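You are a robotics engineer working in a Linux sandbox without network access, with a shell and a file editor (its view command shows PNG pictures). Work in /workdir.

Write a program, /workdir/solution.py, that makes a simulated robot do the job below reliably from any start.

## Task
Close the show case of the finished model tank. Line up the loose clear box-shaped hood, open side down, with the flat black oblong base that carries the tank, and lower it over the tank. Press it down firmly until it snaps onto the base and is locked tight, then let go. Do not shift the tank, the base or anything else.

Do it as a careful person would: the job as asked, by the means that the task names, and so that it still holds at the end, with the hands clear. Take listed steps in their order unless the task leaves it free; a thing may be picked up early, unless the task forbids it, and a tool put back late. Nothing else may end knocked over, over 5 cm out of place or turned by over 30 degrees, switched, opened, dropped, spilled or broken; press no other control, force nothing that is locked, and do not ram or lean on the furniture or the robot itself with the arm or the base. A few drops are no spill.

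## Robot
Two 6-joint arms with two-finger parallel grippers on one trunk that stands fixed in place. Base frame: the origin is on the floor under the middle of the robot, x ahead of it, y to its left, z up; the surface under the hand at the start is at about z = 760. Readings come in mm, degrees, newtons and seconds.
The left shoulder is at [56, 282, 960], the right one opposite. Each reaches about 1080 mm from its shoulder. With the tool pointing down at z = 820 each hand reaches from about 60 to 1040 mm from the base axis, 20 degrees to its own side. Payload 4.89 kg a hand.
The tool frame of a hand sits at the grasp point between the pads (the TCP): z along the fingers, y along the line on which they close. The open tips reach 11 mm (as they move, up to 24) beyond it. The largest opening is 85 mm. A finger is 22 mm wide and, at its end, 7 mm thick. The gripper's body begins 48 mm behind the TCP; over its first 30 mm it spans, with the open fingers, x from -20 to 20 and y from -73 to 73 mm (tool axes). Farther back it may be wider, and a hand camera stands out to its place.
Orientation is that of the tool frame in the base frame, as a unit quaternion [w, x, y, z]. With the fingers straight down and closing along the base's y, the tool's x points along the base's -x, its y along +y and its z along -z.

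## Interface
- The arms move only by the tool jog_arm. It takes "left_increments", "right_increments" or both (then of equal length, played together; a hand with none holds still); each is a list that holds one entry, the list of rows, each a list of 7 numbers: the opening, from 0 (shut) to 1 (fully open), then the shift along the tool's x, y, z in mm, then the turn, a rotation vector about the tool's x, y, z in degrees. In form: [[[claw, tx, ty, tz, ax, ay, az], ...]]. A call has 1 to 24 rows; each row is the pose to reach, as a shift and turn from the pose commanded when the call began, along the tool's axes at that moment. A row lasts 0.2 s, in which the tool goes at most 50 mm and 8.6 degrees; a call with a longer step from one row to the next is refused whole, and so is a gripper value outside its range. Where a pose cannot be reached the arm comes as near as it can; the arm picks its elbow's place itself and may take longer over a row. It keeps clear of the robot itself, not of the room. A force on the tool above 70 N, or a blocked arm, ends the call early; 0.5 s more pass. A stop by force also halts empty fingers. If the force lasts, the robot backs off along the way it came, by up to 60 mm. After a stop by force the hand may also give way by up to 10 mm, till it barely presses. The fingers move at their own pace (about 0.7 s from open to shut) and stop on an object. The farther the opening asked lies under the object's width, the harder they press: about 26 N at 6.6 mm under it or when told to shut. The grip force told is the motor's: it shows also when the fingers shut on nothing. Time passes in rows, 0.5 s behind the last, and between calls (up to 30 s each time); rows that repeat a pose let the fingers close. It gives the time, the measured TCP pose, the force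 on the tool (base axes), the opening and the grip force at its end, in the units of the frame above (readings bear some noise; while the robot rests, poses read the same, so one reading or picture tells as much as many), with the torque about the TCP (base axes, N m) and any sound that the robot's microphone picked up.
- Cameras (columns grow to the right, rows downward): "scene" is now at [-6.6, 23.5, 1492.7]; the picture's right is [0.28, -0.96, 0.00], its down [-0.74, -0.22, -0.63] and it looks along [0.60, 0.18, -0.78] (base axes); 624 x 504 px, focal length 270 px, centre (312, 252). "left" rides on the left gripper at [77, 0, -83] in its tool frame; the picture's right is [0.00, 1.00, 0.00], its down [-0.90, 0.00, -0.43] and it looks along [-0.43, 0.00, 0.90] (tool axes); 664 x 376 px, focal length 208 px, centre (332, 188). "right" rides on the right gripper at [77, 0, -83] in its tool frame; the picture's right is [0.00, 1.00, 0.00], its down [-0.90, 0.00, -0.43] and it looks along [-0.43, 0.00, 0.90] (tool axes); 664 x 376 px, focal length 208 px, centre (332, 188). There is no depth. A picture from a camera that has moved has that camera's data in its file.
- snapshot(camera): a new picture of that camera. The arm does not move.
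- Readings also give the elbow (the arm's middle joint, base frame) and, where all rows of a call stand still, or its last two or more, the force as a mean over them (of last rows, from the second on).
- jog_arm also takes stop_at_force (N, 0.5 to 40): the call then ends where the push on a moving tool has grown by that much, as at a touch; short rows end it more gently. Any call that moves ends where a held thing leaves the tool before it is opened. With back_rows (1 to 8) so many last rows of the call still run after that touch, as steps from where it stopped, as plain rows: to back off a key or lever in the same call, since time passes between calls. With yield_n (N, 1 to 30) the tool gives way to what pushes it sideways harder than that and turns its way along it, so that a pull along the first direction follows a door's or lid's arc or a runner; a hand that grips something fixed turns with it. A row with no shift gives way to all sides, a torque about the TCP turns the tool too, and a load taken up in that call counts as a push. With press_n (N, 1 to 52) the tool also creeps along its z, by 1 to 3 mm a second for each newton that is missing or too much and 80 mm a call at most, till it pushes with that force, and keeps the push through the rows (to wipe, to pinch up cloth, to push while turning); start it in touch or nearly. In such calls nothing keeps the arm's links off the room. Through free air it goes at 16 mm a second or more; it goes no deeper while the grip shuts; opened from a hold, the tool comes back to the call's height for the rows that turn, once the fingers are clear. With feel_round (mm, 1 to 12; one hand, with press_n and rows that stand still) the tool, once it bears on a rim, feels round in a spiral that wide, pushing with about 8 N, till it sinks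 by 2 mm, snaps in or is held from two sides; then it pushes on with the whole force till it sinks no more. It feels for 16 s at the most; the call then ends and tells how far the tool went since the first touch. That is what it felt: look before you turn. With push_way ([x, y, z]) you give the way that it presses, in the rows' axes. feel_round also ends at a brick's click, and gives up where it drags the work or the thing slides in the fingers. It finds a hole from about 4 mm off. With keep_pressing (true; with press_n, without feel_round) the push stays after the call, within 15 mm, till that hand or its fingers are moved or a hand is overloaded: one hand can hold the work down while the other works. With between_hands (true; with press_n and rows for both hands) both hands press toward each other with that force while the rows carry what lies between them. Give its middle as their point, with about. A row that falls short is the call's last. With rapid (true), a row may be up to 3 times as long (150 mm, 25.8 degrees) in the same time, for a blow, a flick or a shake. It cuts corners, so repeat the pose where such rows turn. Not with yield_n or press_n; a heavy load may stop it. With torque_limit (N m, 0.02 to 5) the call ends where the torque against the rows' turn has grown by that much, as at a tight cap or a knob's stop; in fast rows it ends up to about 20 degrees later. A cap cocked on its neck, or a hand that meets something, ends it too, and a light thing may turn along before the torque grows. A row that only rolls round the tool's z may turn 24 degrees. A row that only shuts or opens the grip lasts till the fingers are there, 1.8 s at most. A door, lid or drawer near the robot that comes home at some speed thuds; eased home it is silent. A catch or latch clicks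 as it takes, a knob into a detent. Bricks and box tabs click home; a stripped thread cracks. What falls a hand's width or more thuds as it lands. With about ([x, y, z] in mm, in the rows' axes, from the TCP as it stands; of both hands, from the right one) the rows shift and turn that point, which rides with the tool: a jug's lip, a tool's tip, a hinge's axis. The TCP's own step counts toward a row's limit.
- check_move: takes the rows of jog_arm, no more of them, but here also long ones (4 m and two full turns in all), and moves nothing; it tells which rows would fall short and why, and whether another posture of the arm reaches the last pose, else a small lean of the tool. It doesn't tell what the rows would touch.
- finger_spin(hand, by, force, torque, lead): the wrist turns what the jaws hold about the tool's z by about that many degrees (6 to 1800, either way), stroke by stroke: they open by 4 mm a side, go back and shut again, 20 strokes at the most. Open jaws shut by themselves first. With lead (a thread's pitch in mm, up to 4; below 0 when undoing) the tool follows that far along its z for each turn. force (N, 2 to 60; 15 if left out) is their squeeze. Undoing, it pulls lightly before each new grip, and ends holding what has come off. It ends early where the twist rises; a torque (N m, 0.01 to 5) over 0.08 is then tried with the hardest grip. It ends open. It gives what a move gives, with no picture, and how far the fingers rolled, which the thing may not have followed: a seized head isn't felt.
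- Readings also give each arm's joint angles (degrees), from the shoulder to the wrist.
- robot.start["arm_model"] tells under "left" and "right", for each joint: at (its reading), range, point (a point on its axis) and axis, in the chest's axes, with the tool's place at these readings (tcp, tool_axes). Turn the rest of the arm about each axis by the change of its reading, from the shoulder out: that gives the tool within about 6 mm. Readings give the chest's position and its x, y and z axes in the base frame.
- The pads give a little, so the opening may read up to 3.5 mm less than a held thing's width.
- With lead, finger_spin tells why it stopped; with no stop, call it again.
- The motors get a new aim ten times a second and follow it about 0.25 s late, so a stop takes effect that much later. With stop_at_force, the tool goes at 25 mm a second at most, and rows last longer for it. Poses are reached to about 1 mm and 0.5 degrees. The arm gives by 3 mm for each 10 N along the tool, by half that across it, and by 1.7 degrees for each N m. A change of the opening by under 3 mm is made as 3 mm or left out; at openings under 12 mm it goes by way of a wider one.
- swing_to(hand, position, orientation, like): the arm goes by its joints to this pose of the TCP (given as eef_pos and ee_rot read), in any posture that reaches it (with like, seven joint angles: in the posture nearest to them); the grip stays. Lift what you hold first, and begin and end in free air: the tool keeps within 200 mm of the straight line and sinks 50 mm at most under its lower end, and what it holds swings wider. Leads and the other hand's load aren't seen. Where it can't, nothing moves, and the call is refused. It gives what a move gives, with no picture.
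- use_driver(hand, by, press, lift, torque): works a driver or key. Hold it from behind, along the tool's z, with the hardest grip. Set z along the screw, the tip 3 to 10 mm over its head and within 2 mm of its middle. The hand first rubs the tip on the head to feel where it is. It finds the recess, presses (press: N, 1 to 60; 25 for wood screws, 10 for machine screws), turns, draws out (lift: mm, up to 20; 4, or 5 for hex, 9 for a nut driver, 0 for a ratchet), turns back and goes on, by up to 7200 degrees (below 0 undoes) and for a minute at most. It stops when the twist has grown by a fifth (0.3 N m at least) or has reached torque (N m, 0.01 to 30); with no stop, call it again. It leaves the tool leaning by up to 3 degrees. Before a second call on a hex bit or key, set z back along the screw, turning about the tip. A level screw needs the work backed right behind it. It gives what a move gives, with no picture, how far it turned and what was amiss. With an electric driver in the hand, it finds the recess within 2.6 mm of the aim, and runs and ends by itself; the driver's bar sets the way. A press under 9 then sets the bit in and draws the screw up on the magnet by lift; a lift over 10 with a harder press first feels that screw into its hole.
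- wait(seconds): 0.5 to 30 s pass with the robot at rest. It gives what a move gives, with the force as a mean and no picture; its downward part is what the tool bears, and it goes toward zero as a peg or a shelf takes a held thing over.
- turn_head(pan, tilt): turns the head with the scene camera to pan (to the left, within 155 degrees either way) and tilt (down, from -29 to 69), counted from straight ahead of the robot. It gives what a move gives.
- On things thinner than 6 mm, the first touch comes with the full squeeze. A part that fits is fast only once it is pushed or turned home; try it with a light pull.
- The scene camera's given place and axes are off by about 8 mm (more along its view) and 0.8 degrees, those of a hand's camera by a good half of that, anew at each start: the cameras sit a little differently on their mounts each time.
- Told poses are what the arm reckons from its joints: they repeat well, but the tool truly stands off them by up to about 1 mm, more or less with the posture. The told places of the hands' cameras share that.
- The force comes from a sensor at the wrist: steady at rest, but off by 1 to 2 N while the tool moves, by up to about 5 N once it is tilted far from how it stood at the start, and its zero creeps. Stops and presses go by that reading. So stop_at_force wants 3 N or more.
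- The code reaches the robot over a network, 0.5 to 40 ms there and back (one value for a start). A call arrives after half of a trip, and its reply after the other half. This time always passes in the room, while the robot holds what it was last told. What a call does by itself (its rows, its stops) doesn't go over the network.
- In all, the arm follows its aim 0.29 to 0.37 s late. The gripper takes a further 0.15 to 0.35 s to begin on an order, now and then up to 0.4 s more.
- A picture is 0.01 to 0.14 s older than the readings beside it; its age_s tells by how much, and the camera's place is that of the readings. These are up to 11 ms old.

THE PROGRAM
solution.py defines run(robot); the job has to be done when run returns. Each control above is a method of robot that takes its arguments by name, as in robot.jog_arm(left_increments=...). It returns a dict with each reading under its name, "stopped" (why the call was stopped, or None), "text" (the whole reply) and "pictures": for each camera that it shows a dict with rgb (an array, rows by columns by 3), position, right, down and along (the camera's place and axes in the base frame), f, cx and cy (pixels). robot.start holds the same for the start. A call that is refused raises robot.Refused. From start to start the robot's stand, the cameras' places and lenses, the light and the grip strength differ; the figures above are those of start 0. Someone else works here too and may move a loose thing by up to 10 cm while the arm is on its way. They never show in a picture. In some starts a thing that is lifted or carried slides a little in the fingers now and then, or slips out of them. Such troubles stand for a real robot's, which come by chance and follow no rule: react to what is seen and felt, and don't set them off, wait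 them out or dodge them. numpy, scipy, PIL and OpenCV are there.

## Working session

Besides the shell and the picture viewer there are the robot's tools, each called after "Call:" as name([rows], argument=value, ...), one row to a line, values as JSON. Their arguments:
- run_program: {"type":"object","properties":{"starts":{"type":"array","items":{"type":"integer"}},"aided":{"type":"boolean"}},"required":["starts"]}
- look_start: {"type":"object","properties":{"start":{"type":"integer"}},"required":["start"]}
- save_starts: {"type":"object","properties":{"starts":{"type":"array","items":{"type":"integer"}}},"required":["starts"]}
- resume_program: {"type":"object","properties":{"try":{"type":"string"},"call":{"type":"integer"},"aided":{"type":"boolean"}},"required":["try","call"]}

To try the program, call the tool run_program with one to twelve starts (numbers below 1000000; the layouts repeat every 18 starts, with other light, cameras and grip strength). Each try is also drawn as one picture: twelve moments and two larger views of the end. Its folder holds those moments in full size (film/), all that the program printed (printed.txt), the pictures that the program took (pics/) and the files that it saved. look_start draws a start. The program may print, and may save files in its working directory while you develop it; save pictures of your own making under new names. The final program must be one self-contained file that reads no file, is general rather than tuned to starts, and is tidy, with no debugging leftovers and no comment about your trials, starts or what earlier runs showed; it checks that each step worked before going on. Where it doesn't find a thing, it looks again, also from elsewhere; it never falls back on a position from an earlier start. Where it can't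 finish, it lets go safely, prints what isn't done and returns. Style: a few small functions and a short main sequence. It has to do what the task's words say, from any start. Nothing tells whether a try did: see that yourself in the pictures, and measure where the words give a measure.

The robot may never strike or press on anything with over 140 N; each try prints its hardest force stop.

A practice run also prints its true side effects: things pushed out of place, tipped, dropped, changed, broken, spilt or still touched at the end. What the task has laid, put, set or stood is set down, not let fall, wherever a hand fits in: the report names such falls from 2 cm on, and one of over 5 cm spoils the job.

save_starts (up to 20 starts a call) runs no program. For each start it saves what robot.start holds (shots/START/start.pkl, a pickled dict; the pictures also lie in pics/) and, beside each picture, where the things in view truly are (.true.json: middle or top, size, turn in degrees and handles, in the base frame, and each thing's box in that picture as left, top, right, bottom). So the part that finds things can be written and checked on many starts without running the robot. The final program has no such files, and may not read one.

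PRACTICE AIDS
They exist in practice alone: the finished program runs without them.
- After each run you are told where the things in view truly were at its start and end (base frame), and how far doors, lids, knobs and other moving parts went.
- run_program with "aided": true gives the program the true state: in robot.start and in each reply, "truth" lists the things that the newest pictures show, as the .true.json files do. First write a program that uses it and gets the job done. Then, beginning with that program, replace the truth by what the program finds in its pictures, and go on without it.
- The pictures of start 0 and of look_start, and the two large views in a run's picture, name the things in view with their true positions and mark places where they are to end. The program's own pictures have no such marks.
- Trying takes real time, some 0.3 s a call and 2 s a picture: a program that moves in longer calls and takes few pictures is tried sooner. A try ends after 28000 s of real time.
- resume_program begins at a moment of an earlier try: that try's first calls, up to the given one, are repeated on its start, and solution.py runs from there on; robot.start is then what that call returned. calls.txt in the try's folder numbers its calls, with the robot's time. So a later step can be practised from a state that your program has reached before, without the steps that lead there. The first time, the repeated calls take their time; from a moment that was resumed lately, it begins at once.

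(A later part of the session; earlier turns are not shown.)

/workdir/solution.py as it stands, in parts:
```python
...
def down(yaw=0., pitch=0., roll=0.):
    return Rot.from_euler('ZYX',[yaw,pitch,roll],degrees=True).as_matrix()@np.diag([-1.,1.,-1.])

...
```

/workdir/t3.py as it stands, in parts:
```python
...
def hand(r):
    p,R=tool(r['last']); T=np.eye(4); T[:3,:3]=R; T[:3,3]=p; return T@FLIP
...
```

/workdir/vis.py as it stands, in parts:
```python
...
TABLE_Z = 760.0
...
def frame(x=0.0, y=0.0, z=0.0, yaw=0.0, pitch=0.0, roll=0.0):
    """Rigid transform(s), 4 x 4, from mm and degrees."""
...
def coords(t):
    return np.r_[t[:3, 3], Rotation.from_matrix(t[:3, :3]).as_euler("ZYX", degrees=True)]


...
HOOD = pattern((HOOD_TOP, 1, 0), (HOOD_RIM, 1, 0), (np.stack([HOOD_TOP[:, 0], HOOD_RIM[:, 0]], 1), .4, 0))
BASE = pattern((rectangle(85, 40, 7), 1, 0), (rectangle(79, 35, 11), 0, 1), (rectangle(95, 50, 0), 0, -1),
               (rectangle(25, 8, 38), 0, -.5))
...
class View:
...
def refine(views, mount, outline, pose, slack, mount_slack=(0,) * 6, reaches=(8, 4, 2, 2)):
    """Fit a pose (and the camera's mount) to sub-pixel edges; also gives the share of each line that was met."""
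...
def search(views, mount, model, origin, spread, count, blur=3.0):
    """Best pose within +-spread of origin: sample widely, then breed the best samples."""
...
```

```bash
cd /workdir && cat > act.py <<'EOF'


class Unfinished(Exception):
    """The job cannot go on."""


class Dropped(Exception):
    """The hood has left the fingers."""


FLIP = np.diag([-1.0, 1.0, -1.0, 1.0])
OPEN, GRIP = 1.0, 0.8
GRIP_Z, SEAT_Z, CARRY_Z = 33.0, 8.0, 68.0
PARK = frame(480, -450, 1080)
LOOKOUTS = [(frame(600, 30, 1080, 0, 15), frame(680, 130, 1020, 0, 5)),
            (frame(620, -70, 1020, 0, 5), frame(720, 30, 1000, 0, 0)),
            (frame(560, 200, 1060, 0, 5), frame(740, 240, 1000, 0, 0))]
NUDGES = [(0, 0), (0, 0), (-1, 0), (1, 0), (0, 1), (0, -1), (0, 0), (-1.5, 1), (1.5, -1), (0, 0)]


class Arm:
    """One arm. Its poses are frames at the TCP with z up and x ahead while the fingers point down."""

    def __init__(self, robot, side):
        self.robot, self.side, self.reply = robot, side, robot.start
        self.aim, self.claw, self.mount = self.pose, OPEN, np.eye(4)
        self.grip = None

    @property
    def pose(self):
        pose = frame(*self.reply[self.side + "_eef_pos"])
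        pose[:3, :3] = Rotation.from_quat(np.roll(self.reply[self.side + "_ee_rot"], -1)).as_matrix()
        return pose @ FLIP

    @property
    def width(self):
        return self.reply[self.side + "_gripper_width"]

    def move(self, target=None, step=40.0, hold=1, **guard):
        """Go in a straight line; tells whether the move ran to its end."""
        start, target = self.aim, self.aim if target is None else target
        change = FLIP @ np.linalg.inv(start) @ target @ FLIP
        shift, turn = change[:3, 3], Rotation.from_matrix(change[:3, :3]).as_rotvec(degrees=True)
        count = int(min(max(np.linalg.norm(shift) / step, np.linalg.norm(turn) / 8) + 1, 24 - hold))
        rows = [[self.claw, *(np.r_[shift, turn] * min(k / count, 1)).tolist()] for k in range(1, count + hold + 1)]
        self.reply = self.robot.jog_arm(**{self.side + "_increments": [rows]}, **guard)
        stopped, self.aim = self.reply["stopped"], target.copy()
        if "press_n" in guard or "row's line" in (stopped or ""):
            self.aim[2, 3] = self.pose[2, 3]
        elif stopped:
            self.aim = self.pose
        if self.grip is not None and (self.width < 75 or "left the tool" in (stopped or "")):
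            raise Dropped
        return not stopped

    def rise(self, height, step=25.0):
        self.move(frame(z=height) @ self.aim, step)

    def fingers(self, claw):
        self.claw, self.grip = claw, None
        self.move(hold=3)

    def look(self, target=None):
        if target is not None:
            self.move(target)
        return View(self.robot.snapshot(camera=self.side)["pictures"][self.side])


def level(pose, z):
    """The pose stood upright at height z, with the smaller of its two possible headings."""
    x, y, _, yaw, _, _ = coords(pose)
    return frame(x, y, z, (yaw + 90) % 180 - 90)


def survey(arm, model, least):
    """Find a thing anywhere on the bench, looking from elsewhere if need be."""
    for stations in LOOKOUTS:
        views = [arm.look(station) for station in stations]
        pose, score = search(views, arm.mount, model, frame(720, 50, TABLE_Z), [280, 350, 6, 90, 0, 0], 150000)
        note('survey', coords(pose), score)
        if score > least:
            yield level(pose, TABLE_Z)


def find_base(arm):
    """Measure the base from several sides, which also tells how the camera sits on the hand."""
    for base in survey(arm, BASE, .65):
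        stations = frame(-90, 0, 230, 0, 10), frame(-40, 0, 155), frame(-10, 0, 100, 45), frame(-10, 0, 100, -45)
        views = [arm.look(base @ station) for station in stations]
        base, mount, met = refine(views, np.eye(4), base_outline, base, [10, 10, 2, 3, 0, 0],
                                  [5, 5, 5, .5, .5, .5], (20, 10, 4, 2))
        note('base', coords(base), coords(mount), met)
        if met.min() > .55:
            arm.mount = mount
            return base
    raise Unfinished("the base was not found")


def hood_in_hand(arm, view):
    """The hood's pose relative to the hand, or None."""
    rough, score = search([view], arm.mount, HOOD, arm.pose @ frame(z=-GRIP_Z - 4), [20, 1, 22, 0, 15, 0], 20000)
    fits = [refine([view], arm.mount, hood_outline, rough @ frame(x), [5, 1, 5, .5, 5, .2]) for x in (0, -4, 4)]
    hood, _, met = max(fits, key=lambda fit: fit[2].sum())
    note('in hand', coords(np.linalg.inv(arm.pose) @ hood), score, met, 'world', coords(hood))
    return np.linalg.inv(arm.pose) @ hood if score > .5 and met[4:].max() > .25 else None


def hood_near(arm, guess, table):
    guess = frame(*guess[:2, 3], table)
    views = [arm.look(guess @ frame(-40, y, 190)) for y in (50, -30)]
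    hood, score = search(views, arm.mount, HOOD, guess, [130, 130, 2, 90, 0, 0], 60000)
    note('near', coords(hood), score)
    return level(hood, table) if score > .58 else None


def grasp(arm, hood):
    """Take the hood by its long walls, if a last close look shows it in its place."""
    view = arm.look(hood @ frame(z=80))
    hood, score = search([view], arm.mount, HOOD, hood, [8, 8, 1, 5, 0, 0], 3000, 2)
    note('close', coords(hood), score)
    if score < .55:
        return False
    arm.move(hood @ frame(z=70))
    if arm.move(hood @ frame(z=GRIP_Z), 3, stop_at_force=5):
        arm.fingers(GRIP)
        grip = hood_in_hand(arm, arm.look()) if 75 < arm.width < 82 else None
        if grip is not None and abs(grip[0, 3]) < 10:
            arm.grip = grip
            return True
        arm.fingers(OPEN)
    arm.rise(70)
    return False


def pick_up(arm, guess, table):
    for _ in range(5):
        hood = None if guess is None else hood_near(arm, guess, table)
        if hood is None:
            guess = next(survey(arm, HOOD, .56), None)
            if guess is None:
                break
        elif grasp(arm, hood):
            return
    raise Unfinished("the hood could not be picked up")


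def line_up(arm, base):
    """Carry the hood over the base, then measure both of them in one picture."""
    for _ in range(3):
        arm.rise(max(0, base[2, 3] + CARRY_Z - (arm.pose @ arm.grip)[2, 3]))
        arm.move(base @ frame(-20, 0, CARRY_Z - arm.grip[2, 3]), 25)
        view = arm.look()
        grip = hood_in_hand(arm, view)
        seen, score = search([view], arm.mount, BASE, base, [110, 110, 0, 45, 0, 0], 20000)
        seen, _, met = refine([view], arm.mount, base_outline, seen, [3, 3, 0, 2, 0, 0])
        note('base again', coords(seen), score, met)
        moved = np.abs(coords(np.linalg.inv(base) @ seen)).max()
        if score < .65:
            break
        base = seen
        if grip is not None:
            arm.grip = grip
            if moved < 8 and np.sort(met)[1] > .4:
                return base
    raise Unfinished("the hood could not be lined up with the base")


def lower(arm, seat):
    """Lower the hood until it touches; tells whether that was on the base."""
    grip = arm.grip if abs(coords(arm.grip)[4]) > .6 else frame(*coords(arm.grip)[:4])
    seated = seat @ np.linalg.inv(frame(*coords(grip)[:5]))
    arm.move(frame(z=CARRY_Z - SEAT_Z) @ seated, 20)
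    if not arm.move(frame(z=9) @ seated, 4, stop_at_force=5):
        return False
    for _ in range(3):
        miss = (seat - arm.pose @ grip)[:2, 3]
        note('miss', miss, coords(arm.pose))
        if np.abs(miss).max() < .6:
            break
        arm.move(frame(*np.where(np.abs(miss) < .6, 0, .8 * miss)) @ arm.aim)
    arm.move(frame(z=-25) @ arm.aim, 1, stop_at_force=4)
    note('touch', (arm.pose @ grip - seat)[:3, 3])
    return True


def press(arm):
    """Press harder and harder until the hood snaps on."""
    for force in (8, 12, 16, 20, 24):
        arm.move(hold=4, press_n=force)
        if "snap" in arm.reply.get("heard", ""):
            return True
    return False


def close_case(arm):
    base = find_base(arm)
    hood = None
    for nudge in NUDGES:
        try:
            if arm.grip is None:
                pick_up(arm, hood, base[2, 3])
            base = line_up(arm, base)
            if lower(arm, base @ frame(*nudge, SEAT_Z)) and press(arm):
                hood_in_hand(arm, arm.look())
                arm.move()
                arm.fingers(OPEN)
                arm.rise(70)
                arm.look()
                return
            hood_in_hand(arm, arm.look())
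        except Dropped:
            hood, arm.grip = arm.pose, None
            note('dropped')
            arm.rise(60)
            arm.fingers(OPEN)
    raise Unfinished("the hood did not snap on")


def run(robot):
    arm = Arm(robot, "left")
    Arm(robot, "right").move(PARK)
    try:
        close_case(arm)
    except Unfinished as reason:
        print("Not done:", reason)
EOF
cat > harness.py <<'EOF'


import pickle
np.set_printoptions(precision=2, suppress=True, linewidth=200)
_out = open('out.txt', 'w'); _log = []; _T = {}
def note(*a):
    print('  #', *[round(float(x), 2) if isinstance(x, (float, np.floating)) else x for x in a], file=_out, flush=True)
class _Spy:
    def __init__(s, r): s.r, s.start, s.Refused, s.last, s.n = r, r.start, r.Refused, r.start, 0
    def __getattr__(s, name):
        def call(**kw):
            r = getattr(s.r, name)(**kw); s.n += 1
            if name == 'snapshot':
                _log.append(dict(r, last=s.last, n=s.n)); print(s.n, 'pic', len(_log) - 1, file=_out)
            elif 'left_eef_pos' in r:
                s.last = r
                print(s.n, r['time'], r['left_eef_pos'], 'F', r['left_ft_force'], r['left_gripper_width'], r['left_finger_force'],
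                      *[f'{k}={v}' for k, v in kw.items() if 'incr' not in k], (r['stopped'] or '')[:70], r.get('heard', ''), file=_out, flush=True)
            for t in r.get('truth', []):
                if t['name'] in ('show case', 'show case hood', 'finished model tank'):
                    v = (t['centre'], t['yaw'], t['tilt'])
                    if _T.get(t['name']) != v: print('     T', t['name'], v, file=_out, flush=True)
                    _T[t['name']] = v
            return r
        return call
_run = run
def run(robot):
    try: _run(_Spy(robot))
    finally: pickle.dump(_log, open('log.pkl', 'wb'))
EOF
cat vis.py act.py harness.py > solution.py && python -c "
import ast;ast.parse(open('solution.py').read());print('ok')"
```

```text
ok
```

Call:
run_program(starts=[14,8,3], aided=true)

```text
start 14: the program ran to its end; ended at 96 s after 62 calls; force stops 0; side effects: none; picture: runs/008_start14/film.png
truly, at the start (base frame, mm): show case middle [830.0, 80.0, 766.0], turned 90.0 degrees; inspection stamp middle [540.0, -150.0, 794.0], turned 98.0 degrees; dusting brush middle [688.0, 205.0, 765.0], turned 94.0 degrees; ink pad middle [575.0, -250.0, 768.0], turned 90.0 degrees; model tank hull middle [809.0, 310.0, 771.0], turned 88.0 degrees; count button middle [518.0, 25.0, 807.0], slid to -0.0 (shut 0.0, open 5.0); show case hood middle [670.0, -50.0, 786.0], turned 90.0 degrees; model turret middle [565.0, 283.0, 773.0], turned 91.0 degrees; nearly empty bag of model parts middle [825.0, 196.0, 765.0]; masking tape middle [555.0, 165.0, 772.0], turned 110.0 degrees; model tank hull middle [814.0, 364.0, 771.0], turned 87.0 degrees; grey turret tray middle [565.0, 335.0, 768.0], turned 90.0 degrees; model turret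 middle [565.0, 336.0, 773.0], turned 92.0 degrees; zero button middle [518.0, 60.0, 807.0], slid to -0.0 (shut 0.0, open 4.0); model turret middle [845.0, 80.0, 796.0], turned 90.0 degrees; tally counter middle [523.0, 40.0, 782.0], turned 90.0 degrees
truly, at the end (base frame, mm): show case middle [831.0, 79.0, 766.0], turned 90.0 degrees; show case hood middle [831.0, 79.0, 794.0], turned 90.0 degrees; model turret middle [846.0, 80.0, 796.0], turned 90.0 degrees; finished model tank middle [816.0, 80.0, 783.0], turned 90.0 degrees; nearly empty bag of model parts middle [825.0, 196.0, 765.0]; dusting brush middle [688.0, 205.0, 765.0], turned 94.0 degrees; model tank hull middle [809.0, 310.0, 771.0], turned 88.0 degrees; bench scale tare button middle [898.0, -166.0, 779.0], slid to -0.0 (shut 0.0, open 2.0); model tank hull middle [814.0, 364.0, 771.0], turned 87.0 degrees; masking tape middle [555.0, 165.0, 772.0], turned 110.0 degrees; zero button middle [518.0, 60.0, 807.0], slid to -0.0 (shut 0.0, open 4.0); tally counter middle [523.0, 40.0, 782.0], turned 90.0 degrees; bench scale middle [815.0, -225.0, 769.0], turned 93.0 degrees; count button middle [518.0, 25.0, 807.0], slid to -0.0 (shut 0.0, open 5.0); model turret middle [565.0, 283.0, 773.0], turned 91.0 degrees; inspection stamp middle [540.0, -150.0, 794.0], turned 98.0 degrees
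truly, parts that move: count button slides from 0 (shut) to 5 (open) mm: -0 at the start, -0 to -0 on the way, -0 at the end; zero button slides from 0 (shut) to 4 (open) mm: -0 at the start, -0 to -0 on the way, -0 at the end; bench scale tare button slides from 0 (shut) to 2 (open) mm: -0 at the start, -0 to -0 on the way, -0 at the end

start 8: the program ran to its end; ended at 60 s after 41 calls; force stops 0; side effects: none; picture: runs/008_start8/film.png
truly, at the start (base frame, mm): show case middle [880.0, 80.0, 766.0], turned 90.0 degrees; model turret middle [615.0, 283.0, 773.0], turned 91.0 degrees; model turret middle [615.0, 336.0, 773.0], turned 92.0 degrees; grey turret tray middle [615.0, 335.0, 768.0], turned 90.0 degrees; model turret middle [615.0, 388.0, 773.0], turned 92.0 degrees; masking tape middle [605.0, 165.0, 772.0], turned 110.0 degrees; zero button middle [568.0, 60.0, 807.0], slid to -0.0 (shut 0.0, open 4.0); dusting brush middle [738.0, 205.0, 765.0], turned 94.0 degrees; count button middle [568.0, 25.0, 807.0], slid to -0.0 (shut 0.0, open 5.0); inspection stamp middle [590.0, -150.0, 794.0], turned 98.0 degrees; tally counter middle [573.0, 40.0, 782.0], turned 90.0 degrees; ink pad middle [625.0, -250.0, 768.0], turned 90.0 degrees; model tank hull middle [859.0, 310.0, 771.0], turned 88.0 degrees; model tank hull middle [864.0, 364.0, 771.0], turned 87.0 degrees; show case hood middle [720.0, -50.0, 786.0], turned 90.0 degrees; nearly empty bag of model parts middle [875.0, 196.0, 765.0]
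truly, at the end (base frame, mm): show case middle [880.0, 80.0, 766.0], turned 90.0 degrees; show case hood middle [880.0, 80.0, 794.0], turned 90.0 degrees; model turret middle [895.0, 80.0, 796.0], turned 90.0 degrees; finished model tank middle [865.0, 80.0, 783.0], turned 90.0 degrees; nearly empty bag of model parts middle [875.0, 196.0, 765.0]; dusting brush middle [738.0, 205.0, 765.0], turned 94.0 degrees; model tank hull middle [859.0, 310.0, 771.0], turned 88.0 degrees; bench scale tare button middle [948.0, -166.0, 779.0], slid to -0.0 (shut 0.0, open 2.0); model tank hull middle [864.0, 364.0, 771.0], turned 87.0 degrees; masking tape middle [605.0, 165.0, 772.0], turned 110.0 degrees; zero button middle [568.0, 60.0, 807.0], slid to -0.0 (shut 0.0, open 4.0); bench scale middle [865.0, -225.0, 769.0], turned 93.0 degrees; tally counter middle [573.0, 40.0, 782.0], turned 90.0 degrees; count button middle [568.0, 25.0, 807.0], slid to -0.0 (shut 0.0, open 5.0); inspection stamp middle [590.0, -150.0, 794.0], turned 98.0 degrees; grey turret tray middle [615.0, 335.0, 768.0], turned 90.0 degrees
truly, parts that move: zero button slides from 0 (shut) to 4 (open) mm: -0 at the start, -0 to -0 on the way, -0 at the end; count button slides from 0 (shut) to 5 (open) mm: -0 at the start, -0 to -0 on the way, -0 at the end; bench scale tare button slides from 0 (shut) to 2 (open) mm: -0 at the start, -0 to -0 on the way, -0 at the end

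start 3: the program ran to its end; ended at 95 s after 63 calls; force stops 0; side effects: none; picture: runs/008_start3/film.png
truly, at the start (base frame, mm): show case middle [830.0, 80.0, 766.0], turned 90.0 degrees; model turret middle [565.0, 283.0, 773.0], turned 91.0 degrees; masking tape middle [555.0, 165.0, 772.0], turned 110.0 degrees; model turret middle [565.0, 336.0, 773.0], turned 92.0 degrees; dusting brush middle [688.0, 205.0, 765.0], turned 94.0 degrees; grey turret tray middle [565.0, 335.0, 768.0], turned 90.0 degrees; model turret middle [565.0, 388.0, 773.0], turned 92.0 degrees; zero button middle [518.0, 60.0, 807.0], slid to -0.0 (shut 0.0, open 4.0); inspection stamp middle [540.0, -150.0, 794.0], turned 98.0 degrees; count button middle [518.0, 25.0, 807.0], slid to -0.0 (shut 0.0, open 5.0); tally counter middle [523.0, 40.0, 782.0], turned 90.0 degrees; model tank hull middle [809.0, 310.0, 771.0], turned 88.0 degrees; ink pad middle [575.0, -250.0, 768.0], turned 90.0 degrees; show case hood middle [670.0, -50.0, 786.0], turned 90.0 degrees; nearly empty bag of model parts middle [825.0, 196.0, 765.0]; model tank hull middle [814.0, 364.0, 771.0], turned 87.0 degrees
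truly, at the end (base frame, mm): show case middle [830.0, 79.0, 766.0], turned 90.0 degrees; show case hood middle [830.0, 79.0, 794.0], turned 90.0 degrees; model turret middle [846.0, 79.0, 796.0], turned 90.0 degrees; finished model tank middle [815.0, 79.0, 783.0], turned 90.0 degrees; nearly empty bag of model parts middle [825.0, 196.0, 765.0]; dusting brush middle [688.0, 205.0, 765.0], turned 94.0 degrees; model tank hull middle [809.0, 310.0, 771.0], turned 88.0 degrees; bench scale tare button middle [898.0, -166.0, 779.0], slid to -0.0 (shut 0.0, open 2.0); model tank hull middle [814.0, 364.0, 771.0], turned 87.0 degrees; masking tape middle [555.0, 165.0, 772.0], turned 110.0 degrees; zero button middle [518.0, 60.0, 807.0], slid to -0.0 (shut 0.0, open 4.0); bench scale middle [815.0, -225.0, 769.0], turned 93.0 degrees; tally counter middle [523.0, 40.0, 782.0], turned 90.0 degrees; count button middle [518.0, 25.0, 807.0], slid to -0.0 (shut 0.0, open 5.0); model turret middle [565.0, 283.0, 773.0], turned 91.0 degrees; inspection stamp middle [540.0, -150.0, 794.0], turned 98.0 degrees
truly, parts that move: zero button slides from 0 (shut) to 4 (open) mm: -0 at the start, -0 to -0 on the way, -0 at the end; count button slides from 0 (shut) to 5 (open) mm: -0 at the start, -0 to -0 on the way, -0 at the end; bench scale tare button slides from 0 (shut) to 2 (open) mm: -0 at the start, -0 to -0 on the way, -0 at the end
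```

```bash
cd /workdir && cut -c1-190 runs/008_start14/out.txt | grep -v ' pic '; echo; cut -c1-190 runs/008_start3/out.txt | grep -v ' pic ' | tail -n +28
```

```text
1 2.5 [691.4, 253.1, 1020.2] F [0.0, 0.2, -0.2] 85.2 0.1  
     T show case ([830.0, 80.0, 766.0], 90.0, 0)
     T finished model tank ([815.0, 80.0, 783.0], 90.0, 0)
2 4.8 [599.3, 30.3, 1080.0] F [-0.5, -0.1, -0.5] 85.2 0.1  
     T show case hood ([670.0, -50.0, 786.0], 90.0, 0)
4 6.6 [679.8, 130.9, 1019.8] F [-0.1, -0.4, -0.1] 85.2 0.1  
  # survey [823.04  83.44 754.    -0.03   0.     0.  ] 0.91
6 9.8 [733.1, 83.7, 989.2] F [-0.4, -0.1, -0.1] 85.2 0.0  
8 11.4 [783.0, 83.6, 914.9] F [0.1, 0.0, 0.0] 85.2 0.0  
10 13.6 [813.1, 83.6, 860.1] F [0.2, 0.5, -0.1] 85.2 0.0  
12 16.9 [813.2, 83.6, 859.8] F [0.0, 0.0, -0.4] 85.2 0.0  
  # base [829.07  80.03 758.77  -0.01   0.     0.  ] [-2.06 -0.2  -6.41 -0.15 -0.22 -0.54] [0.85 0.99 0.99 0.99]
14 19.9 [599.7, 30.2, 1080.0] F [0.3, -0.4, -0.2] 85.2 0.1  
16 21.7 [680.1, 130.6, 1019.8] F [-0.4, -0.3, -0.3] 85.2 0.1  
  # survey [667.58 -48.28 761.21  -0.04   0.     0.  ] 0.72
18 25.3 [627.4, 2.0, 948.2] F [0.6, 0.1, -0.4] 85.2 0.0  
20 26.8 [627.1, -78.4, 948.7] F [-0.1, 0.3, -0.3] 85.2 0.0  
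  # near [668.45 -49.88 759.08  -0.07   0.     0.  ] 0.74
22 29.5 [668.4, -49.2, 838.6] F [0.0, 0.2, 0.3] 85.2 0.1  
  # close [668.51 -49.47 758.2    0.     0.     0.  ] 0.77
24 30.8 [668.3, -49.3, 828.1] F [0.1, -0.6, 0.1] 85.2 0.2  
25 34.4 [668.7, -49.7, 791.3] F [0.0, 0.2, 0.1] 85.2 0.0 stop_at_force=5  
26 36.3 [668.6, -49.7, 791.7] F [0.0, -0.5, 0.2] 78.7 41.6  
     T show case hood ([670.0, -49.0, 786.0], 90.0, 0)
  # in hand [  0.32   0.18 -32.65   0.01   0.03  -0.07] 0.62 [0.21 0.49 0.96 0.99 0.44 0.97] world [669.05 -49.52 759.05   0.01  -0.2   -0.07]
28 38.7 [668.6, -49.5, 858.3] F [0.0, 0.3, -0.8] 78.7 41.0  
     T show case hood ([670.0, -49.0, 853.0], 90.0, 0)
29 41.2 [809.4, 79.8, 859.1] F [-0.4, -0.4, -1.1] 78.7 41.3  
     T show case hood ([811.0, 80.0, 853.0], 90.0, 0)
  # in hand [  0.34   0.26 -32.75  -0.04   0.21   0.08] 0.7 [0.47 0.56 0.88 0.82 0.53 0.97] world [809.87  79.99 826.35  -0.04  -0.02  -0.04]
  # base again [829.19  80.02 758.77   0.02   0.     0.  ] 0.89 [0.81 0.99 0.92 0.99]
31 43.8 [828.7, 79.4, 858.7] F [0.4, -0.4, -0.9] 78.7 41.6  
     T show case hood ([830.0, 80.0, 853.0], 90.0, 0)
32 47.4 [828.8, 79.8, 808.3] F [0.4, -0.4, -0.5] 78.7 41.6 stop_at_force=5  
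     T show case hood ([830.0, 80.0, 802.0], 90.0, 0)
  # miss [-0.08  0.03] [828.8   79.8  808.3    0.    -0.23  -0.11]
33 49.6 [829.0, 79.4, 803.6] F [0.0, 0.1, 0.8] 78.7 41.4 stop_at_force=4 stopped in row 8 (left hand): the force on the tool changed by as much 
     T show case hood ([830.0, 80.0, 798.0], 90.0, 0)
  # touch [ 0.34 -0.37  4.08]
34 51.3 [829.2, 79.3, 803.5] F [-1.1, -0.1, 7.8] 78.7 41.4 press_n=8  
     T show case hood ([831.0, 80.0, 798.0], 90.0, 0)
35 53.0 [829.5, 79.2, 803.4] F [-1.4, 0.2, 11.1] 78.7 41.3 press_n=12  
     T show case hood ([831.0, 79.0, 798.0], 90.0, 0)
36 54.7 [829.7, 79.2, 803.5] F [-0.3, 0.1, 16.0] 78.7 41.4 press_n=16  
37 56.4 [829.8, 79.1, 803.4] F [-0.9, 0.1, 19.7] 78.7 41.6 press_n=20  
38 58.1 [830.0, 79.2, 803.3] F [-1.5, -0.8, 23.2] 78.7 41.6 press_n=24  
  # in hand [  0.37  -0.   -32.68  -0.01   0.07  -0.01] 0.7 [0.38 0.53 0.02 0.02 0.49 0.62] world [830.5   79.2  770.62  -0.01  -0.16  -0.01]
40 60.7 [829.3, 79.6, 846.0] F [0.1, -0.3, -1.1] 78.7 41.5  
     T show case ([831.0, 80.0, 766.0], 90.0, 0)
     T show case hood ([831.0, 80.0, 840.0], 90.0, 0)
     T finished model tank ([816.0, 80.0, 783.0], 90.0, 0)
41 61.8 [809.2, 80.5, 846.3] F [0.3, -0.2, -1.3] 78.7 41.2  
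     T show case hood ([810.0, 81.0, 841.0], 90.0, 0)
  # in hand [  0.1    0.1  -32.58  -0.04   0.17   0.04] 0.7 [0.47 0.62 0.94 0.86 0.62 0.97] world [809.23  80.6  813.72  -0.04   0.29   0.04]
  # base again [829.76  79.95 758.77  -0.01   0.     0.  ] 0.87 [0.99 0.99 0.86 0.99]
43 64.3 [829.8, 80.1, 845.6] F [-0.6, -0.4, -0.6] 78.7 41.5  
     T show case hood ([831.0, 80.0, 840.0], 90.0, 0)
44 67.5 [829.4, 79.8, 802.6] F [-0.5, -0.4, -0.1] 78.7 41.1 stop_at_force=5 stopped in row 14 (left hand): the force on the tool changed by as muc 
     T show case ([830.0, 80.0, 766.0], 90.0, 0)
     T show case hood ([831.0, 80.0, 797.0], 90.0, 1)
     T finished model tank ([815.0, 80.0, 783.0], 90.0, 0)
  # in hand [  0.31   0.17 -32.78  -0.03   0.16  -0.02] 0.69 [0.34 0.6  0.02 0.   0.49 0.18] world [829.58  79.97 769.82  -0.03   0.39  -0.02]
46 70.2 [829.8, 79.8, 859.6] F [0.1, -0.3, -1.3] 78.7 41.5  
     T show case ([831.0, 80.0, 766.0], 90.0, 0)
     T show case hood ([831.0, 80.0, 854.0], 90.0, 0)
     T finished model tank ([816.0, 80.0, 783.0], 90.0, 0)
47 71.3 [810.1, 79.8, 860.2] F [0.6, -0.5, -0.9] 78.7 41.6  
     T show case hood ([811.0, 80.0, 854.0], 90.0, 0)
     T show case hood ([811.0, 80.0, 855.0], 90.0, 0)
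  # in hand [ -0.09   0.14 -32.75  -0.05   0.19   0.02] 0.7 [0.47 0.58 0.88 0.84 0.66 0.97] world [809.94  79.94 827.45  -0.05   0.31   0.02]
  # base again [829.69  80.19 758.77   0.01   0.     0.  ] 0.88 [0.77 0.99 0.92 0.99]
49 73.6 [828.4, 80.1, 860.0] F [-0.2, 0.1, -0.3] 78.7 41.6  
     T show case hood ([830.0, 80.0, 854.0], 90.0, 0)
50 77.1 [829.5, 79.8, 808.8] F [0.0, 0.1, -0.9] 78.7 41.4 stop_at_force=5  
     T show case hood ([831.0, 80.0, 803.0], 90.0, 0)
  # miss [-0.65  0.25] [829.5   79.8  808.8    0.     0.11   0.  ]
51 78.2 [828.5, 80.1, 808.9] F [-0.2, 0.2, -0.6] 78.7 41.7  
     T show case hood ([830.0, 80.0, 803.0], 90.0, 0)
  # miss [ 0.35 -0.05] [828.5   80.1  808.9    0.     0.11   0.  ]
52 80.6 [829.1, 79.7, 803.6] F [0.5, -0.3, 0.8] 78.7 41.5 stop_at_force=4 stopped in row 9 (left hand): the force on the tool changed by as much 
     T show case hood ([830.0, 80.0, 798.0], 90.0, 0)
  # touch [ 0.51 -0.35  4.08]
53 82.3 [828.8, 79.7, 803.5] F [0.8, 0.0, 6.1] 78.7 41.1 press_n=8  
54 84.0 [829.3, 79.5, 803.4] F [-1.8, 0.4, 11.2] 78.7 41.7 press_n=12  
55 85.7 [829.6, 79.3, 803.3] F [-1.3, 1.0, 16.4] 78.7 41.6 press_n=16  
     T show case hood ([831.0, 80.0, 798.0], 90.0, 0)
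56 87.4 [830.1, 79.0, 802.5] F [0.7, -0.8, 17.8] 78.7 40.8 press_n=20  
     T show case hood ([831.0, 79.0, 797.0], 90.0, 1)
57 89.1 [829.5, 79.2, 799.3] F [-2.1, 0.0, 19.5] 78.7 42.1 press_n=24  snap
     T show case ([831.0, 79.0, 766.0], 90.0, 0)
     T show case hood ([831.0, 79.0, 794.0], 90.0, 0)
  # in hand [  0.47   0.01 -32.07  -0.02   0.05   0.  ] 0.7 [0.36 0.54 0.   0.   0.35 0.  ] world [830.16  79.14 767.23  -0.02  -0.29  -0.11]
59 91.4 [829.7, 79.2, 799.3] F [-1.1, -0.3, 19.7] 78.7 41.6  
60 94.1 [829.7, 79.2, 799.5] F [0.2, -0.4, 0.5] 85.2 0.2  
61 95.6 [828.8, 80.5, 858.5] F [0.2, -0.2, 0.0] 85.2 0.0  

     T show case hood ([811.0, 80.0, 841.0], 90.0, 0)
  # in hand [  0.87  -0.11 -46.28   0.05  -0.26  -0.15] 0.74 [0.56 0.6  0.96 0.86 0.4  0.93] world [811.96  79.59 813.22  -0.3   -0.26  -0.15]
  # base again [830.77  79.53 758.38  -0.07   0.     0.  ] 0.86 [0.77 0.99 0.94 0.99]
31 43.8 [829.5, 79.4, 872.8] F [-0.2, 0.4, -0.7] 78.8 30.9  
     T show case hood ([830.0, 80.0, 853.0], 90.0, 0)
32 47.2 [830.2, 78.9, 821.7] F [-0.2, 0.3, -0.3] 78.8 30.5 stop_at_force=5  
     T show case hood ([830.0, 80.0, 803.0], 90.0, 0)
  # miss [-0.29  0.74] [830.2   78.9  821.7   -0.34   0.     0.  ]
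33 48.3 [830.7, 80.2, 821.5] F [-0.1, 0.2, -0.2] 78.8 30.6  
     T show case hood ([831.0, 81.0, 802.0], 90.0, 0)
  # miss [-0.79 -0.56] [830.7   80.2  821.5   -0.34   0.     0.  ]
34 49.3 [829.6, 80.1, 822.1] F [0.0, 0.1, -0.5] 78.8 30.5  
     T show case hood ([830.0, 81.0, 803.0], 90.0, 0)
  # miss [ 0.31 -0.46] [829.6   80.1  822.1   -0.34   0.     0.  ]
35 51.5 [829.8, 80.2, 816.9] F [0.2, -0.3, 0.9] 78.8 30.6 stop_at_force=4 stopped in row 8 (left hand): the force on the tool changed by as much 
     T show case hood ([830.0, 81.0, 798.0], 90.0, 0)
  # touch [-0.2   0.56  4.23]
36 53.2 [829.9, 80.1, 816.8] F [-0.6, 0.1, 7.3] 78.8 30.3 press_n=8  
37 54.8 [830.1, 80.1, 816.7] F [-0.9, 0.5, 11.0] 78.8 30.4 press_n=12  
38 56.5 [830.1, 80.0, 816.7] F [0.3, -0.2, 14.3] 78.8 30.6 press_n=16  
     T show case hood ([830.0, 80.0, 798.0], 90.0, 0)
39 58.1 [830.4, 79.8, 816.7] F [-0.8, 0.4, 19.1] 78.8 30.9 press_n=20  
40 59.8 [830.9, 79.6, 816.5] F [-1.3, 0.8, 22.5] 78.8 30.8 press_n=24  
     T show case hood ([831.0, 80.0, 798.0], 90.0, 0)
  # in hand [  0.8   -1.26 -46.08   0.09   0.19  -2.29] 0.74 [0.47 0.6  0.04 0.11 0.35 0.  ] world [831.96  78.24 770.43  -0.26  -0.16  -2.4 ]
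42 62.4 [829.3, 79.8, 859.4] F [-0.2, 0.3, -0.6] 78.8 30.5  
     T show case ([829.0, 80.0, 766.0], 90.0, 0)
     T show case hood ([829.0, 80.0, 840.0], 90.0, 1)
43 63.4 [811.2, 79.5, 859.3] F [0.3, 0.1, -0.8] 78.8 30.5  
     T show case hood ([811.0, 80.0, 840.0], 90.0, 1)
  # in hand [  1.     0.18 -46.21   0.23   0.43  -0.1 ] 0.74 [0.56 0.6  0.96 0.82 0.57 0.84] world [812.2   79.67 813.09  -0.23   0.43  -0.1 ]
  # base again [830.59  79.62 758.38  -0.1    0.     0.  ] 0.9 [0.94 0.99 0.96 0.99]
45 65.6 [829.0, 79.5, 859.2] F [-0.5, 0.2, -0.6] 78.8 30.4  
     T show case hood ([829.0, 80.0, 840.0], 90.0, 1)
46 68.7 [830.4, 79.0, 817.4] F [0.1, 0.1, 0.5] 78.8 31.0 stop_at_force=5 stopped in row 13 (left hand): the force on the tool changed by as muc 
     T show case hood ([830.0, 80.0, 799.0], 90.0, 0)
  # in hand [  0.92  -1.03 -46.     0.2    0.21  -2.43] 0.73 [0.45 0.58 0.04 0.15 0.4  0.  ] world [831.41  77.97 771.4   -0.26   0.09  -2.43]
48 71.3 [829.4, 79.2, 873.0] F [0.2, 0.6, -1.3] 78.8 30.7  
     T show case hood ([829.0, 80.0, 854.0], 90.0, 1)
49 72.4 [811.1, 79.5, 872.7] F [0.2, 0.3, -0.5] 78.8 30.6  
     T show case hood ([811.0, 80.0, 854.0], 90.0, 1)
  # in hand [  0.83   0.17 -46.64   0.21   0.39   0.03] 0.73 [0.6  0.58 0.9  0.79 0.62 0.97] world [811.93  79.57 826.06  -0.25   0.39  -0.09]
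  # base again [830.19  79.61 758.38  -0.07   0.     0.  ] 0.83 [0.47 0.99 0.97 0.99]
51 74.7 [828.1, 79.4, 873.0] F [-0.3, 0.6, -1.0] 78.8 30.1  
     T show case hood ([828.0, 80.0, 854.0], 90.0, 1)
52 78.2 [828.5, 79.1, 822.3] F [0.1, 0.8, -0.6] 78.8 30.7 stop_at_force=5  
     T show case hood ([829.0, 80.0, 803.0], 90.0, 1)
  # miss [-0.14  0.34] [828.5   79.1  822.3   -0.46   0.     0.  ]
53 80.3 [828.9, 79.1, 817.3] F [0.0, 0.1, 0.4] 78.8 30.8 stop_at_force=4 stopped in row 8 (left hand): the force on the tool changed by as much 
     T show case hood ([829.0, 80.0, 798.0], 90.0, 0)
  # touch [ 0.72 -0.25  4.28]
54 82.0 [828.9, 79.0, 816.8] F [-1.1, 0.4, 7.1] 78.8 30.5 press_n=8  
     T show case ([830.0, 80.0, 766.0], 90.0, 0)
55 83.6 [829.3, 78.7, 816.7] F [-1.7, 0.9, 10.8] 78.8 31.0 press_n=12  
     T show case hood ([829.0, 79.0, 798.0], 90.0, 0)
56 85.2 [829.4, 78.6, 816.6] F [-0.7, 0.5, 15.8] 78.8 31.1 press_n=16  
     T show case hood ([830.0, 79.0, 798.0], 90.0, 0)
57 86.9 [829.7, 78.0, 815.5] F [-0.3, -0.9, 16.8] 78.8 31.0 press_n=20  
     T show case hood ([830.0, 79.0, 797.0], 90.0, 1)
58 88.5 [829.9, 79.0, 811.6] F [-3.0, 2.4, 22.6] 78.8 31.2 press_n=24  snap
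     T show case hood ([830.0, 80.0, 794.0], 90.0, 0)
     T finished model tank ([815.0, 79.0, 783.0], 90.0, 0)
  # in hand [  0.79   0.02 -44.89   0.12   0.34   0.02] 0.72 [0.43 0.6  0.   0.   0.49 0.  ] world [831.14  78.83 766.72  -0.23  -0.24  -0.21]
60 90.5 [830.2, 78.9, 811.6] F [-2.2, 1.7, 22.5] 78.8 30.2  
     T show case ([830.0, 79.0, 766.0], 90.0, 0)
     T show case hood ([830.0, 79.0, 794.0], 90.0, 0)
61 93.2 [830.1, 78.8, 811.8] F [-0.4, 0.2, 0.3] 85.2 0.2  
62 94.7 [828.4, 79.1, 868.5] F [-0.2, 0.2, -0.2] 85.2 0.0  
```

```bash
cd /workdir && grep -A14 '# miss' runs/008_start8/out.txt | cut -c1-150 | grep -v '   T'; cat > exp.py <<'EOF'

def press(arm):
    for F in (5,):
        arm.move(hold=4, press_n=F)
        for ax in (0, 1):
            for d in (-1,-1,-1,1,1,1,1,1,1,-1,-1,-1):
                v = [0, 0]; v[ax] = d
                arm.move(frame(*v) @ arm.aim, hold=3, press_n=F)
                note(ax, d, arm.reply.get('left_mean force'), arm.reply['left_ft_torque'])
    arm.move(frame(2, -1) @ arm.aim, hold=3, press_n=F)
    arm.move(hold=4, press_n=20, feel_round=3)
    note(arm.reply['text'][-600:])
    return True
EOF
cat vis.py act.py exp.py harness.py > solution.py
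```

```text
  # miss [ 0.04 -0.56] [881.8   80.6  817.9    0.23  -0.     0.11]
33 49.2 [881.9, 80.7, 813.5] F [0.1, -0.5, 0.7] 78.7 22.9 stop_at_force=4 stopped in row 8 (left hand): the force on the tool changed by as much 
  # touch [-0.18  0.5   4.15]
34 50.8 [882.0, 80.7, 813.4] F [-1.3, -0.2, 6.9] 78.7 22.7 press_n=8  
35 52.5 [882.2, 80.5, 813.4] F [-1.9, 0.3, 10.4] 78.7 22.6 press_n=12  
36 54.2 [882.5, 80.7, 809.5] F [1.7, -1.0, 10.5] 78.7 22.2 press_n=16  snap
37 pic 13
  # in hand [ -0.12  -0.29 -40.    -0.33  -0.4   -0.02] 0.69 [0.43 0.6  0.   0.   0.53 0.  ] world [882.14  80.49 769.5   -0.1   -0.06   0.09]
38 55.8 [882.3, 80.7, 809.5] F [0.8, -0.7, 10.6] 78.7 22.5  
39 58.3 [882.3, 80.7, 809.6] F [-0.1, -0.2, 0.1] 85.1 0.0  
40 59.8 [881.6, 80.3, 874.2] F [0.4, -0.2, -0.4] 85.1 0.1  
41 pic 14
```

Call:
run_program(starts=[14], aided=true)

```text
start 14: the program ran to its end; ended at 111 s after 65 calls; force stops 0; side effects: none; picture: runs/009_start14/film.png
truly, at the start (base frame, mm): show case middle [830.0, 80.0, 766.0], turned 90.0 degrees; inspection stamp middle [540.0, -150.0, 794.0], turned 98.0 degrees; dusting brush middle [688.0, 205.0, 765.0], turned 94.0 degrees; ink pad middle [575.0, -250.0, 768.0], turned 90.0 degrees; model tank hull middle [809.0, 310.0, 771.0], turned 88.0 degrees; count button middle [518.0, 25.0, 807.0], slid to -0.0 (shut 0.0, open 5.0); show case hood middle [670.0, -50.0, 786.0], turned 90.0 degrees; model turret middle [565.0, 283.0, 773.0], turned 91.0 degrees; nearly empty bag of model parts middle [825.0, 196.0, 765.0]; masking tape middle [555.0, 165.0, 772.0], turned 110.0 degrees; model tank hull middle [814.0, 364.0, 771.0], turned 87.0 degrees; grey turret tray middle [565.0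, 335.0, 768.0], turned 90.0 degrees; model turret middle [565.0, 336.0, 773.0], turned 92.0 degrees; zero button middle [518.0, 60.0, 807.0], slid to -0.0 (shut 0.0, open 4.0); model turret middle [845.0, 80.0, 796.0], turned 90.0 degrees; tally counter middle [523.0, 40.0, 782.0], turned 90.0 degrees
truly, at the end (base frame, mm): show case middle [832.0, 76.0, 766.0], turned 91.0 degrees; show case hood middle [832.0, 76.0, 795.0], turned 91.0 degrees; model turret middle [847.0, 76.0, 796.0], turned 91.0 degrees; finished model tank middle [817.0, 76.0, 783.0], turned 91.0 degrees; nearly empty bag of model parts middle [825.0, 196.0, 765.0]; dusting brush middle [688.0, 205.0, 765.0], turned 94.0 degrees; model tank hull middle [809.0, 310.0, 771.0], turned 88.0 degrees; bench scale tare button middle [898.0, -166.0, 779.0], slid to -0.0 (shut 0.0, open 2.0); model tank hull middle [814.0, 364.0, 771.0], turned 87.0 degrees; masking tape middle [555.0, 165.0, 772.0], turned 110.0 degrees; bench scale middle [815.0, -225.0, 769.0], turned 93.0 degrees; zero button middle [518.0, 60.0, 807.0], slid to -0.0 (shut 0.0, open 4.0); tally counter middle [523.0, 40.0, 782.0], turned 90.0 degrees; count button middle [518.0, 25.0, 807.0], slid to -0.0 (shut 0.0, open 5.0); model turret middle [565.0, 283.0, 773.0], turned 91.0 degrees; inspection stamp middle [540.0, -150.0, 794.0], turned 98.0 degrees
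truly, parts that move: count button slides from 0 (shut) to 5 (open) mm: -0 at the start, -0 to -0 on the way, -0 at the end; zero button slides from 0 (shut) to 4 (open) mm: -0 at the start, -0 to -0 on the way, -0 at the end; bench scale tare button slides from 0 (shut) to 2 (open) mm: -0 at the start, -0 to -0 on the way, -0 at the end
```

```bash
cd /workdir && grep -A200 '# touch' runs/009_start14/out.txt | grep -v 'finished\|hood (' | cut -c1-400 | sed 's/78.7 4.\.. press_n=5//' | paste -sd' ' | sed 's/ \([0-9][0-9]\) [0-9.]* \[/\n\1 [/g'
```

```text
  # touch [0.47 0.23 4.47]
34 [829.8, 79.7, 804.1] F [0.2, -0.1, 4.1]   
35 [829.3, 79.8, 804.1] F [2.0, -0.8, 3.7]      # 0 -1 [2.15, -0.56, 3.98] [0.09, 0.13, 0.01]
36 [827.8, 79.6, 803.9] F [1.9, -0.2, 3.1]         T show case ([829.0, 80.0, 766.0], 90.0, 0)   # 0 -1 [1.71, -0.1, 3.6] [-0.14, 0.11, 0.02]
37 [827.7, 79.6, 803.9] F [1.9, -0.5, 3.5]      # 0 -1 [1.87, -0.28, 3.88] [-0.11, 0.14, 0.03]
38 [827.8, 79.4, 803.9] F [-0.7, 0.2, 3.5]         T show case ([829.0, 79.0, 766.0], 90.0, 0)   # 0 1 [-0.77, 0.45, 4.16] [-0.12, 0.09, 0.0]
39 [828.0, 79.3, 801.8] F [0.3, 0.4, 2.5]         T show case ([829.0, 80.0, 766.0], 90.0, 0)   # 0 1 [0.04, 0.33, 2.07] [0.01, 0.06, 0.01]
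40 [829.1, 79.4, 801.7] F [-1.4, -0.6, 4.3]         T show case ([830.0, 80.0, 766.0], 90.0, 0)   # 0 1 [-1.44, -0.58, 4.46] [-0.04, 0.05, 0.01]
41 [829.8, 79.8, 801.6] F [-1.5, -0.3, 4.9]         T show case ([831.0, 80.0, 766.0], 90.0, 0)   # 0 1 [-1.5, -0.56, 4.39] [-0.06, 0.03, -0.01]
42 [831.1, 79.3, 801.6] F [-1.7, 0.9, 4.7]         T show case ([832.0, 80.0, 766.0], 90.0, 0)   # 0 1 [-1.57, 0.69, 4.54] [-0.04, 0.01, -0.01]
43 [831.9, 79.5, 801.6] F [0.0, 0.3, 3.4]         T show case ([833.0, 80.0, 766.0], 90.0, 0)   # 0 1 [-1.38, 0.26, 4.27] [-0.03, -0.03, 0.0]
44 [831.9, 79.5, 801.6] F [-0.4, 0.5, 4.4]      # 0 -1 [-0.31, 0.36, 4.53] [-0.04, -0.01, 0.0]
45 [830.8, 79.7, 801.8] F [0.1, 0.0, 4.8]         T show case ([832.0, 80.0, 766.0], 90.0, 0)   # 0 -1 [1.06, -0.39, 4.12] [0.01, -0.07, 0.0]
46 [830.4, 79.8, 801.8] F [1.5, -0.6, 4.1]         T show case ([831.0, 80.0, 766.0], 90.0, 0)   # 0 -1 [1.65, -0.63, 4.17] [0.04, -0.04, 0.0]
47 [829.8, 79.5, 801.4] F [1.3, 0.5, 4.1]      # 1 -1 [1.44, 0.88, 4.2] [0.1, -0.02, -0.01]
48 [829.8, 78.2, 801.5] F [0.2, 1.8, 4.4]         T show case ([831.0, 78.0, 766.0], 90.0, 0)   # 1 -1 [0.18, 1.75, 4.3] [0.04, -0.04, 0.0]
49 [829.8, 77.9, 801.5] F [-0.4, 1.7, 4.6]      # 1 -1 [-0.13, 1.79, 4.37] [0.07, -0.04, 0.0]
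50 [829.8, 77.7, 801.5] F [-0.3, 0.0, 4.4]      # 1 1 [-0.32, 0.43, 4.45] [0.05, -0.01, 0.0]
51 [829.4, 78.2, 801.5] F [0.6, -1.2, 4.3]         T show case ([830.0, 78.0, 766.0], 90.0, 0)   # 1 1 [1.0, -1.5, 4.11] [-0.02, -0.05, 0.0]
52 [829.4, 78.3, 801.5] F [-0.4, -1.5, 4.1]      # 1 1 [-0.63, -1.71, 4.21] [-0.02, 0.01, 0.0]
53 [829.8, 79.2, 801.6] F [-1.1, -1.7, 4.0]         T show case ([831.0, 79.0, 766.0], 90.0, 0)   # 1 1 [-0.81, -1.76, 4.16] [-0.01, -0.1, -0.01]
54 [829.3, 80.5, 801.7] F [-0.9, -2.0, 4.3]         T show case ([830.0, 81.0, 766.0], 90.0, 0)   # 1 1 [-0.13, -1.92, 4.07] [0.01, -0.02, 0.0]
55 [829.7, 81.7, 801.6] F [-0.6, -2.2, 3.8]         T show case ([831.0, 82.0, 766.0], 90.0, 0)   # 1 1 [-0.72, -2.11, 3.87] [0.04, -0.01, 0.0]
56 [829.8, 81.7, 801.6] F [-0.5, -0.3, 3.8]      # 1 -1 [-0.83, -0.33, 4.24] [0.05, 0.0, -0.02]
57 [829.8, 81.4, 801.6] F [-0.3, 1.4, 4.2]      # 1 -1 [-0.48, 1.56, 4.06] [0.08, -0.02, -0.01]
58 [829.7, 80.4, 801.7] F [-0.8, 2.3, 6.1]         T show case ([831.0, 80.0, 766.0], 90.0, 0)   # 1 -1 [-0.41, 2.04, 4.96] [0.04, -0.02, 0.0]
59 [831.1, 78.9, 801.8] F [-1.5, 1.1, 4.4]         T show case ([832.0, 79.0, 766.0], 90.0, 0)
60 [831.3, 75.7, 801.5] F [1.7, -0.1, 5.8] 78.7 41.6 press_n=20 feel_round=3        T show case ([832.0, 76.0, 766.0], 91.0, 0)   # 7.9] right_eef_pos: [479.6, -450.1, 1080.4] right_ee_rot: [0.0, 0.0, 1.0, 0.0] right_ft_force: [-0.4, 0.9, -1.1] right_mean force: [-0.24, 0.74, -1.11] right_ft_torque: [-0.11, -0.07, 0.01] right_gripper_width: 85.2 right_finger_force: 0.0 right_joint angles: [-22.6, -12.1, 0.0, 109.9, 97.8, 90.0, -22.6] right_elbow: [-20.3, -379.3, 1376.0] left joints allow a turn about the tool's z of: [190.0, -160.0] the left tool went since the first touch: [0.0, -3.3, 0.0] chest position: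 [0.0, 0.1, 960.0] chest axes: [[1.0, 0.0, 0.0001], [0.0, 1.0, 0.0], [-0.0001, 0.0, 1.0]] head pan, tilt: [-11.5, 36.2] 61 pic 13   # in hand [  0.93   2.6  -32.62   0.48  -0.48   3.94] 0.68 [0.26 0.58 0.21 0.   0.44 0.26] world [832.33  78.31 768.88   1.17  -0.71   3.94]
62 [831.2, 75.6, 801.5] F [1.3, 0.0, 6.1] 78.7 41.4  
63 [831.1, 75.6, 801.7] F [0.5, -0.3, -0.1] 85.2 0.1  snap
64 [830.6, 75.6, 867.8] F [0.8, -0.3, -0.3] 85.2 0.1   65 pic 14
```

```bash
cd /workdir && python - <<'EOF'
s=open('act.py').read()
a=s.index("def lower("); b=s.index("def close_case")
s=s[:a]+'''def lower(arm, seat, draw):
    """Hook a corner of the hood over the base's step and tip it level; tells whether it went on."""
    def hand(out, height, tilt):
        tipped = CORNER @ frame(pitch=tilt / 2, roll=tilt) @ np.linalg.inv(CORNER)
        return seat @ frame(out, -out, height) @ tipped @ np.linalg.inv(arm.grip)

    arm.move(hand(2, CARRY_Z - SEAT_Z, 3), 20)
    if not arm.move(hand(2, 10, 3), 4, stop_at_force=5):
        return False
    arm.move(hand(2, 2, 3), 1, stop_at_force=4)
    note('dip', coords(np.linalg.inv(seat @ CORNER) @ arm.pose @ arm.grip @ CORNER))
    arm.move(hand(-draw / 3, 2, 3), .7)
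    note('in', coords(np.linalg.inv(seat @ CORNER) @ arm.pose @ arm.grip @ CORNER))
    arm.move(hand(-draw, 2.5, 0), .7)
    note('level', coords(np.linalg.inv(seat) @ arm.pose @ arm.grip))
    arm.move(hold=4, press_n=4)
    note('touch', coords(np.linalg.inv(seat) @ arm.pose @ arm.grip))
    return True


def press(arm):
    """Press harder and harder until the hood snaps on."""
    snapped = False
    for force in (8, 12, 16, 20, 24):
        arm.move(hold=4, press_n=force)
        snapped |= "snap" in arm.reply.get("heard", "")
        if snapped and force >= 16:
            break
    arm.move(hold=6, press_n=1)
    return snapped


'''+s[b:]
s=s.replace('lower(arm, base @ frame(*nudge, SEAT_Z))','lower(arm, base @ frame(z=SEAT_Z), draw)').replace('for nudge in NUDGES:','for draw in (1, 1, 1.5, 1.5, 2, 2):')
s=s.replace("NUDGES = [(0, 0), (0, 0), (-1, 0), (1, 0), (0, 1), (0, -1), (0, 0), (-1.5, 1), (1.5, -1), (0, 0)]","CORNER = frame(82.5, -37.5)")
s=s.replace("                arm.move()\n","")
open('act.py','w').write(s)
EOF
cat vis.py act.py harness.py > solution.py; python -c "import ast;ast.parse(open('/workdir/solution.py').read())"
cat > sh.py <<'EOF'
import sys,glob,re
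for d in sorted(glob.glob(f'runs/{sys.argv[1]}_*'),key=lambda d:int(d.split('start')[1])):
    L=open(d+'/out.txt').read().split('\n'); print('==',d)
    on=False;last={}
    for l in L:
        if '# dip' in l: on=True
        if on and ' pic ' not in l and 'finished' not in l and 'hood (' not in l and 'in hand' not in l: print(re.sub(r' +',' ',l)[:110])
EOF
```

```text
(no output)
```

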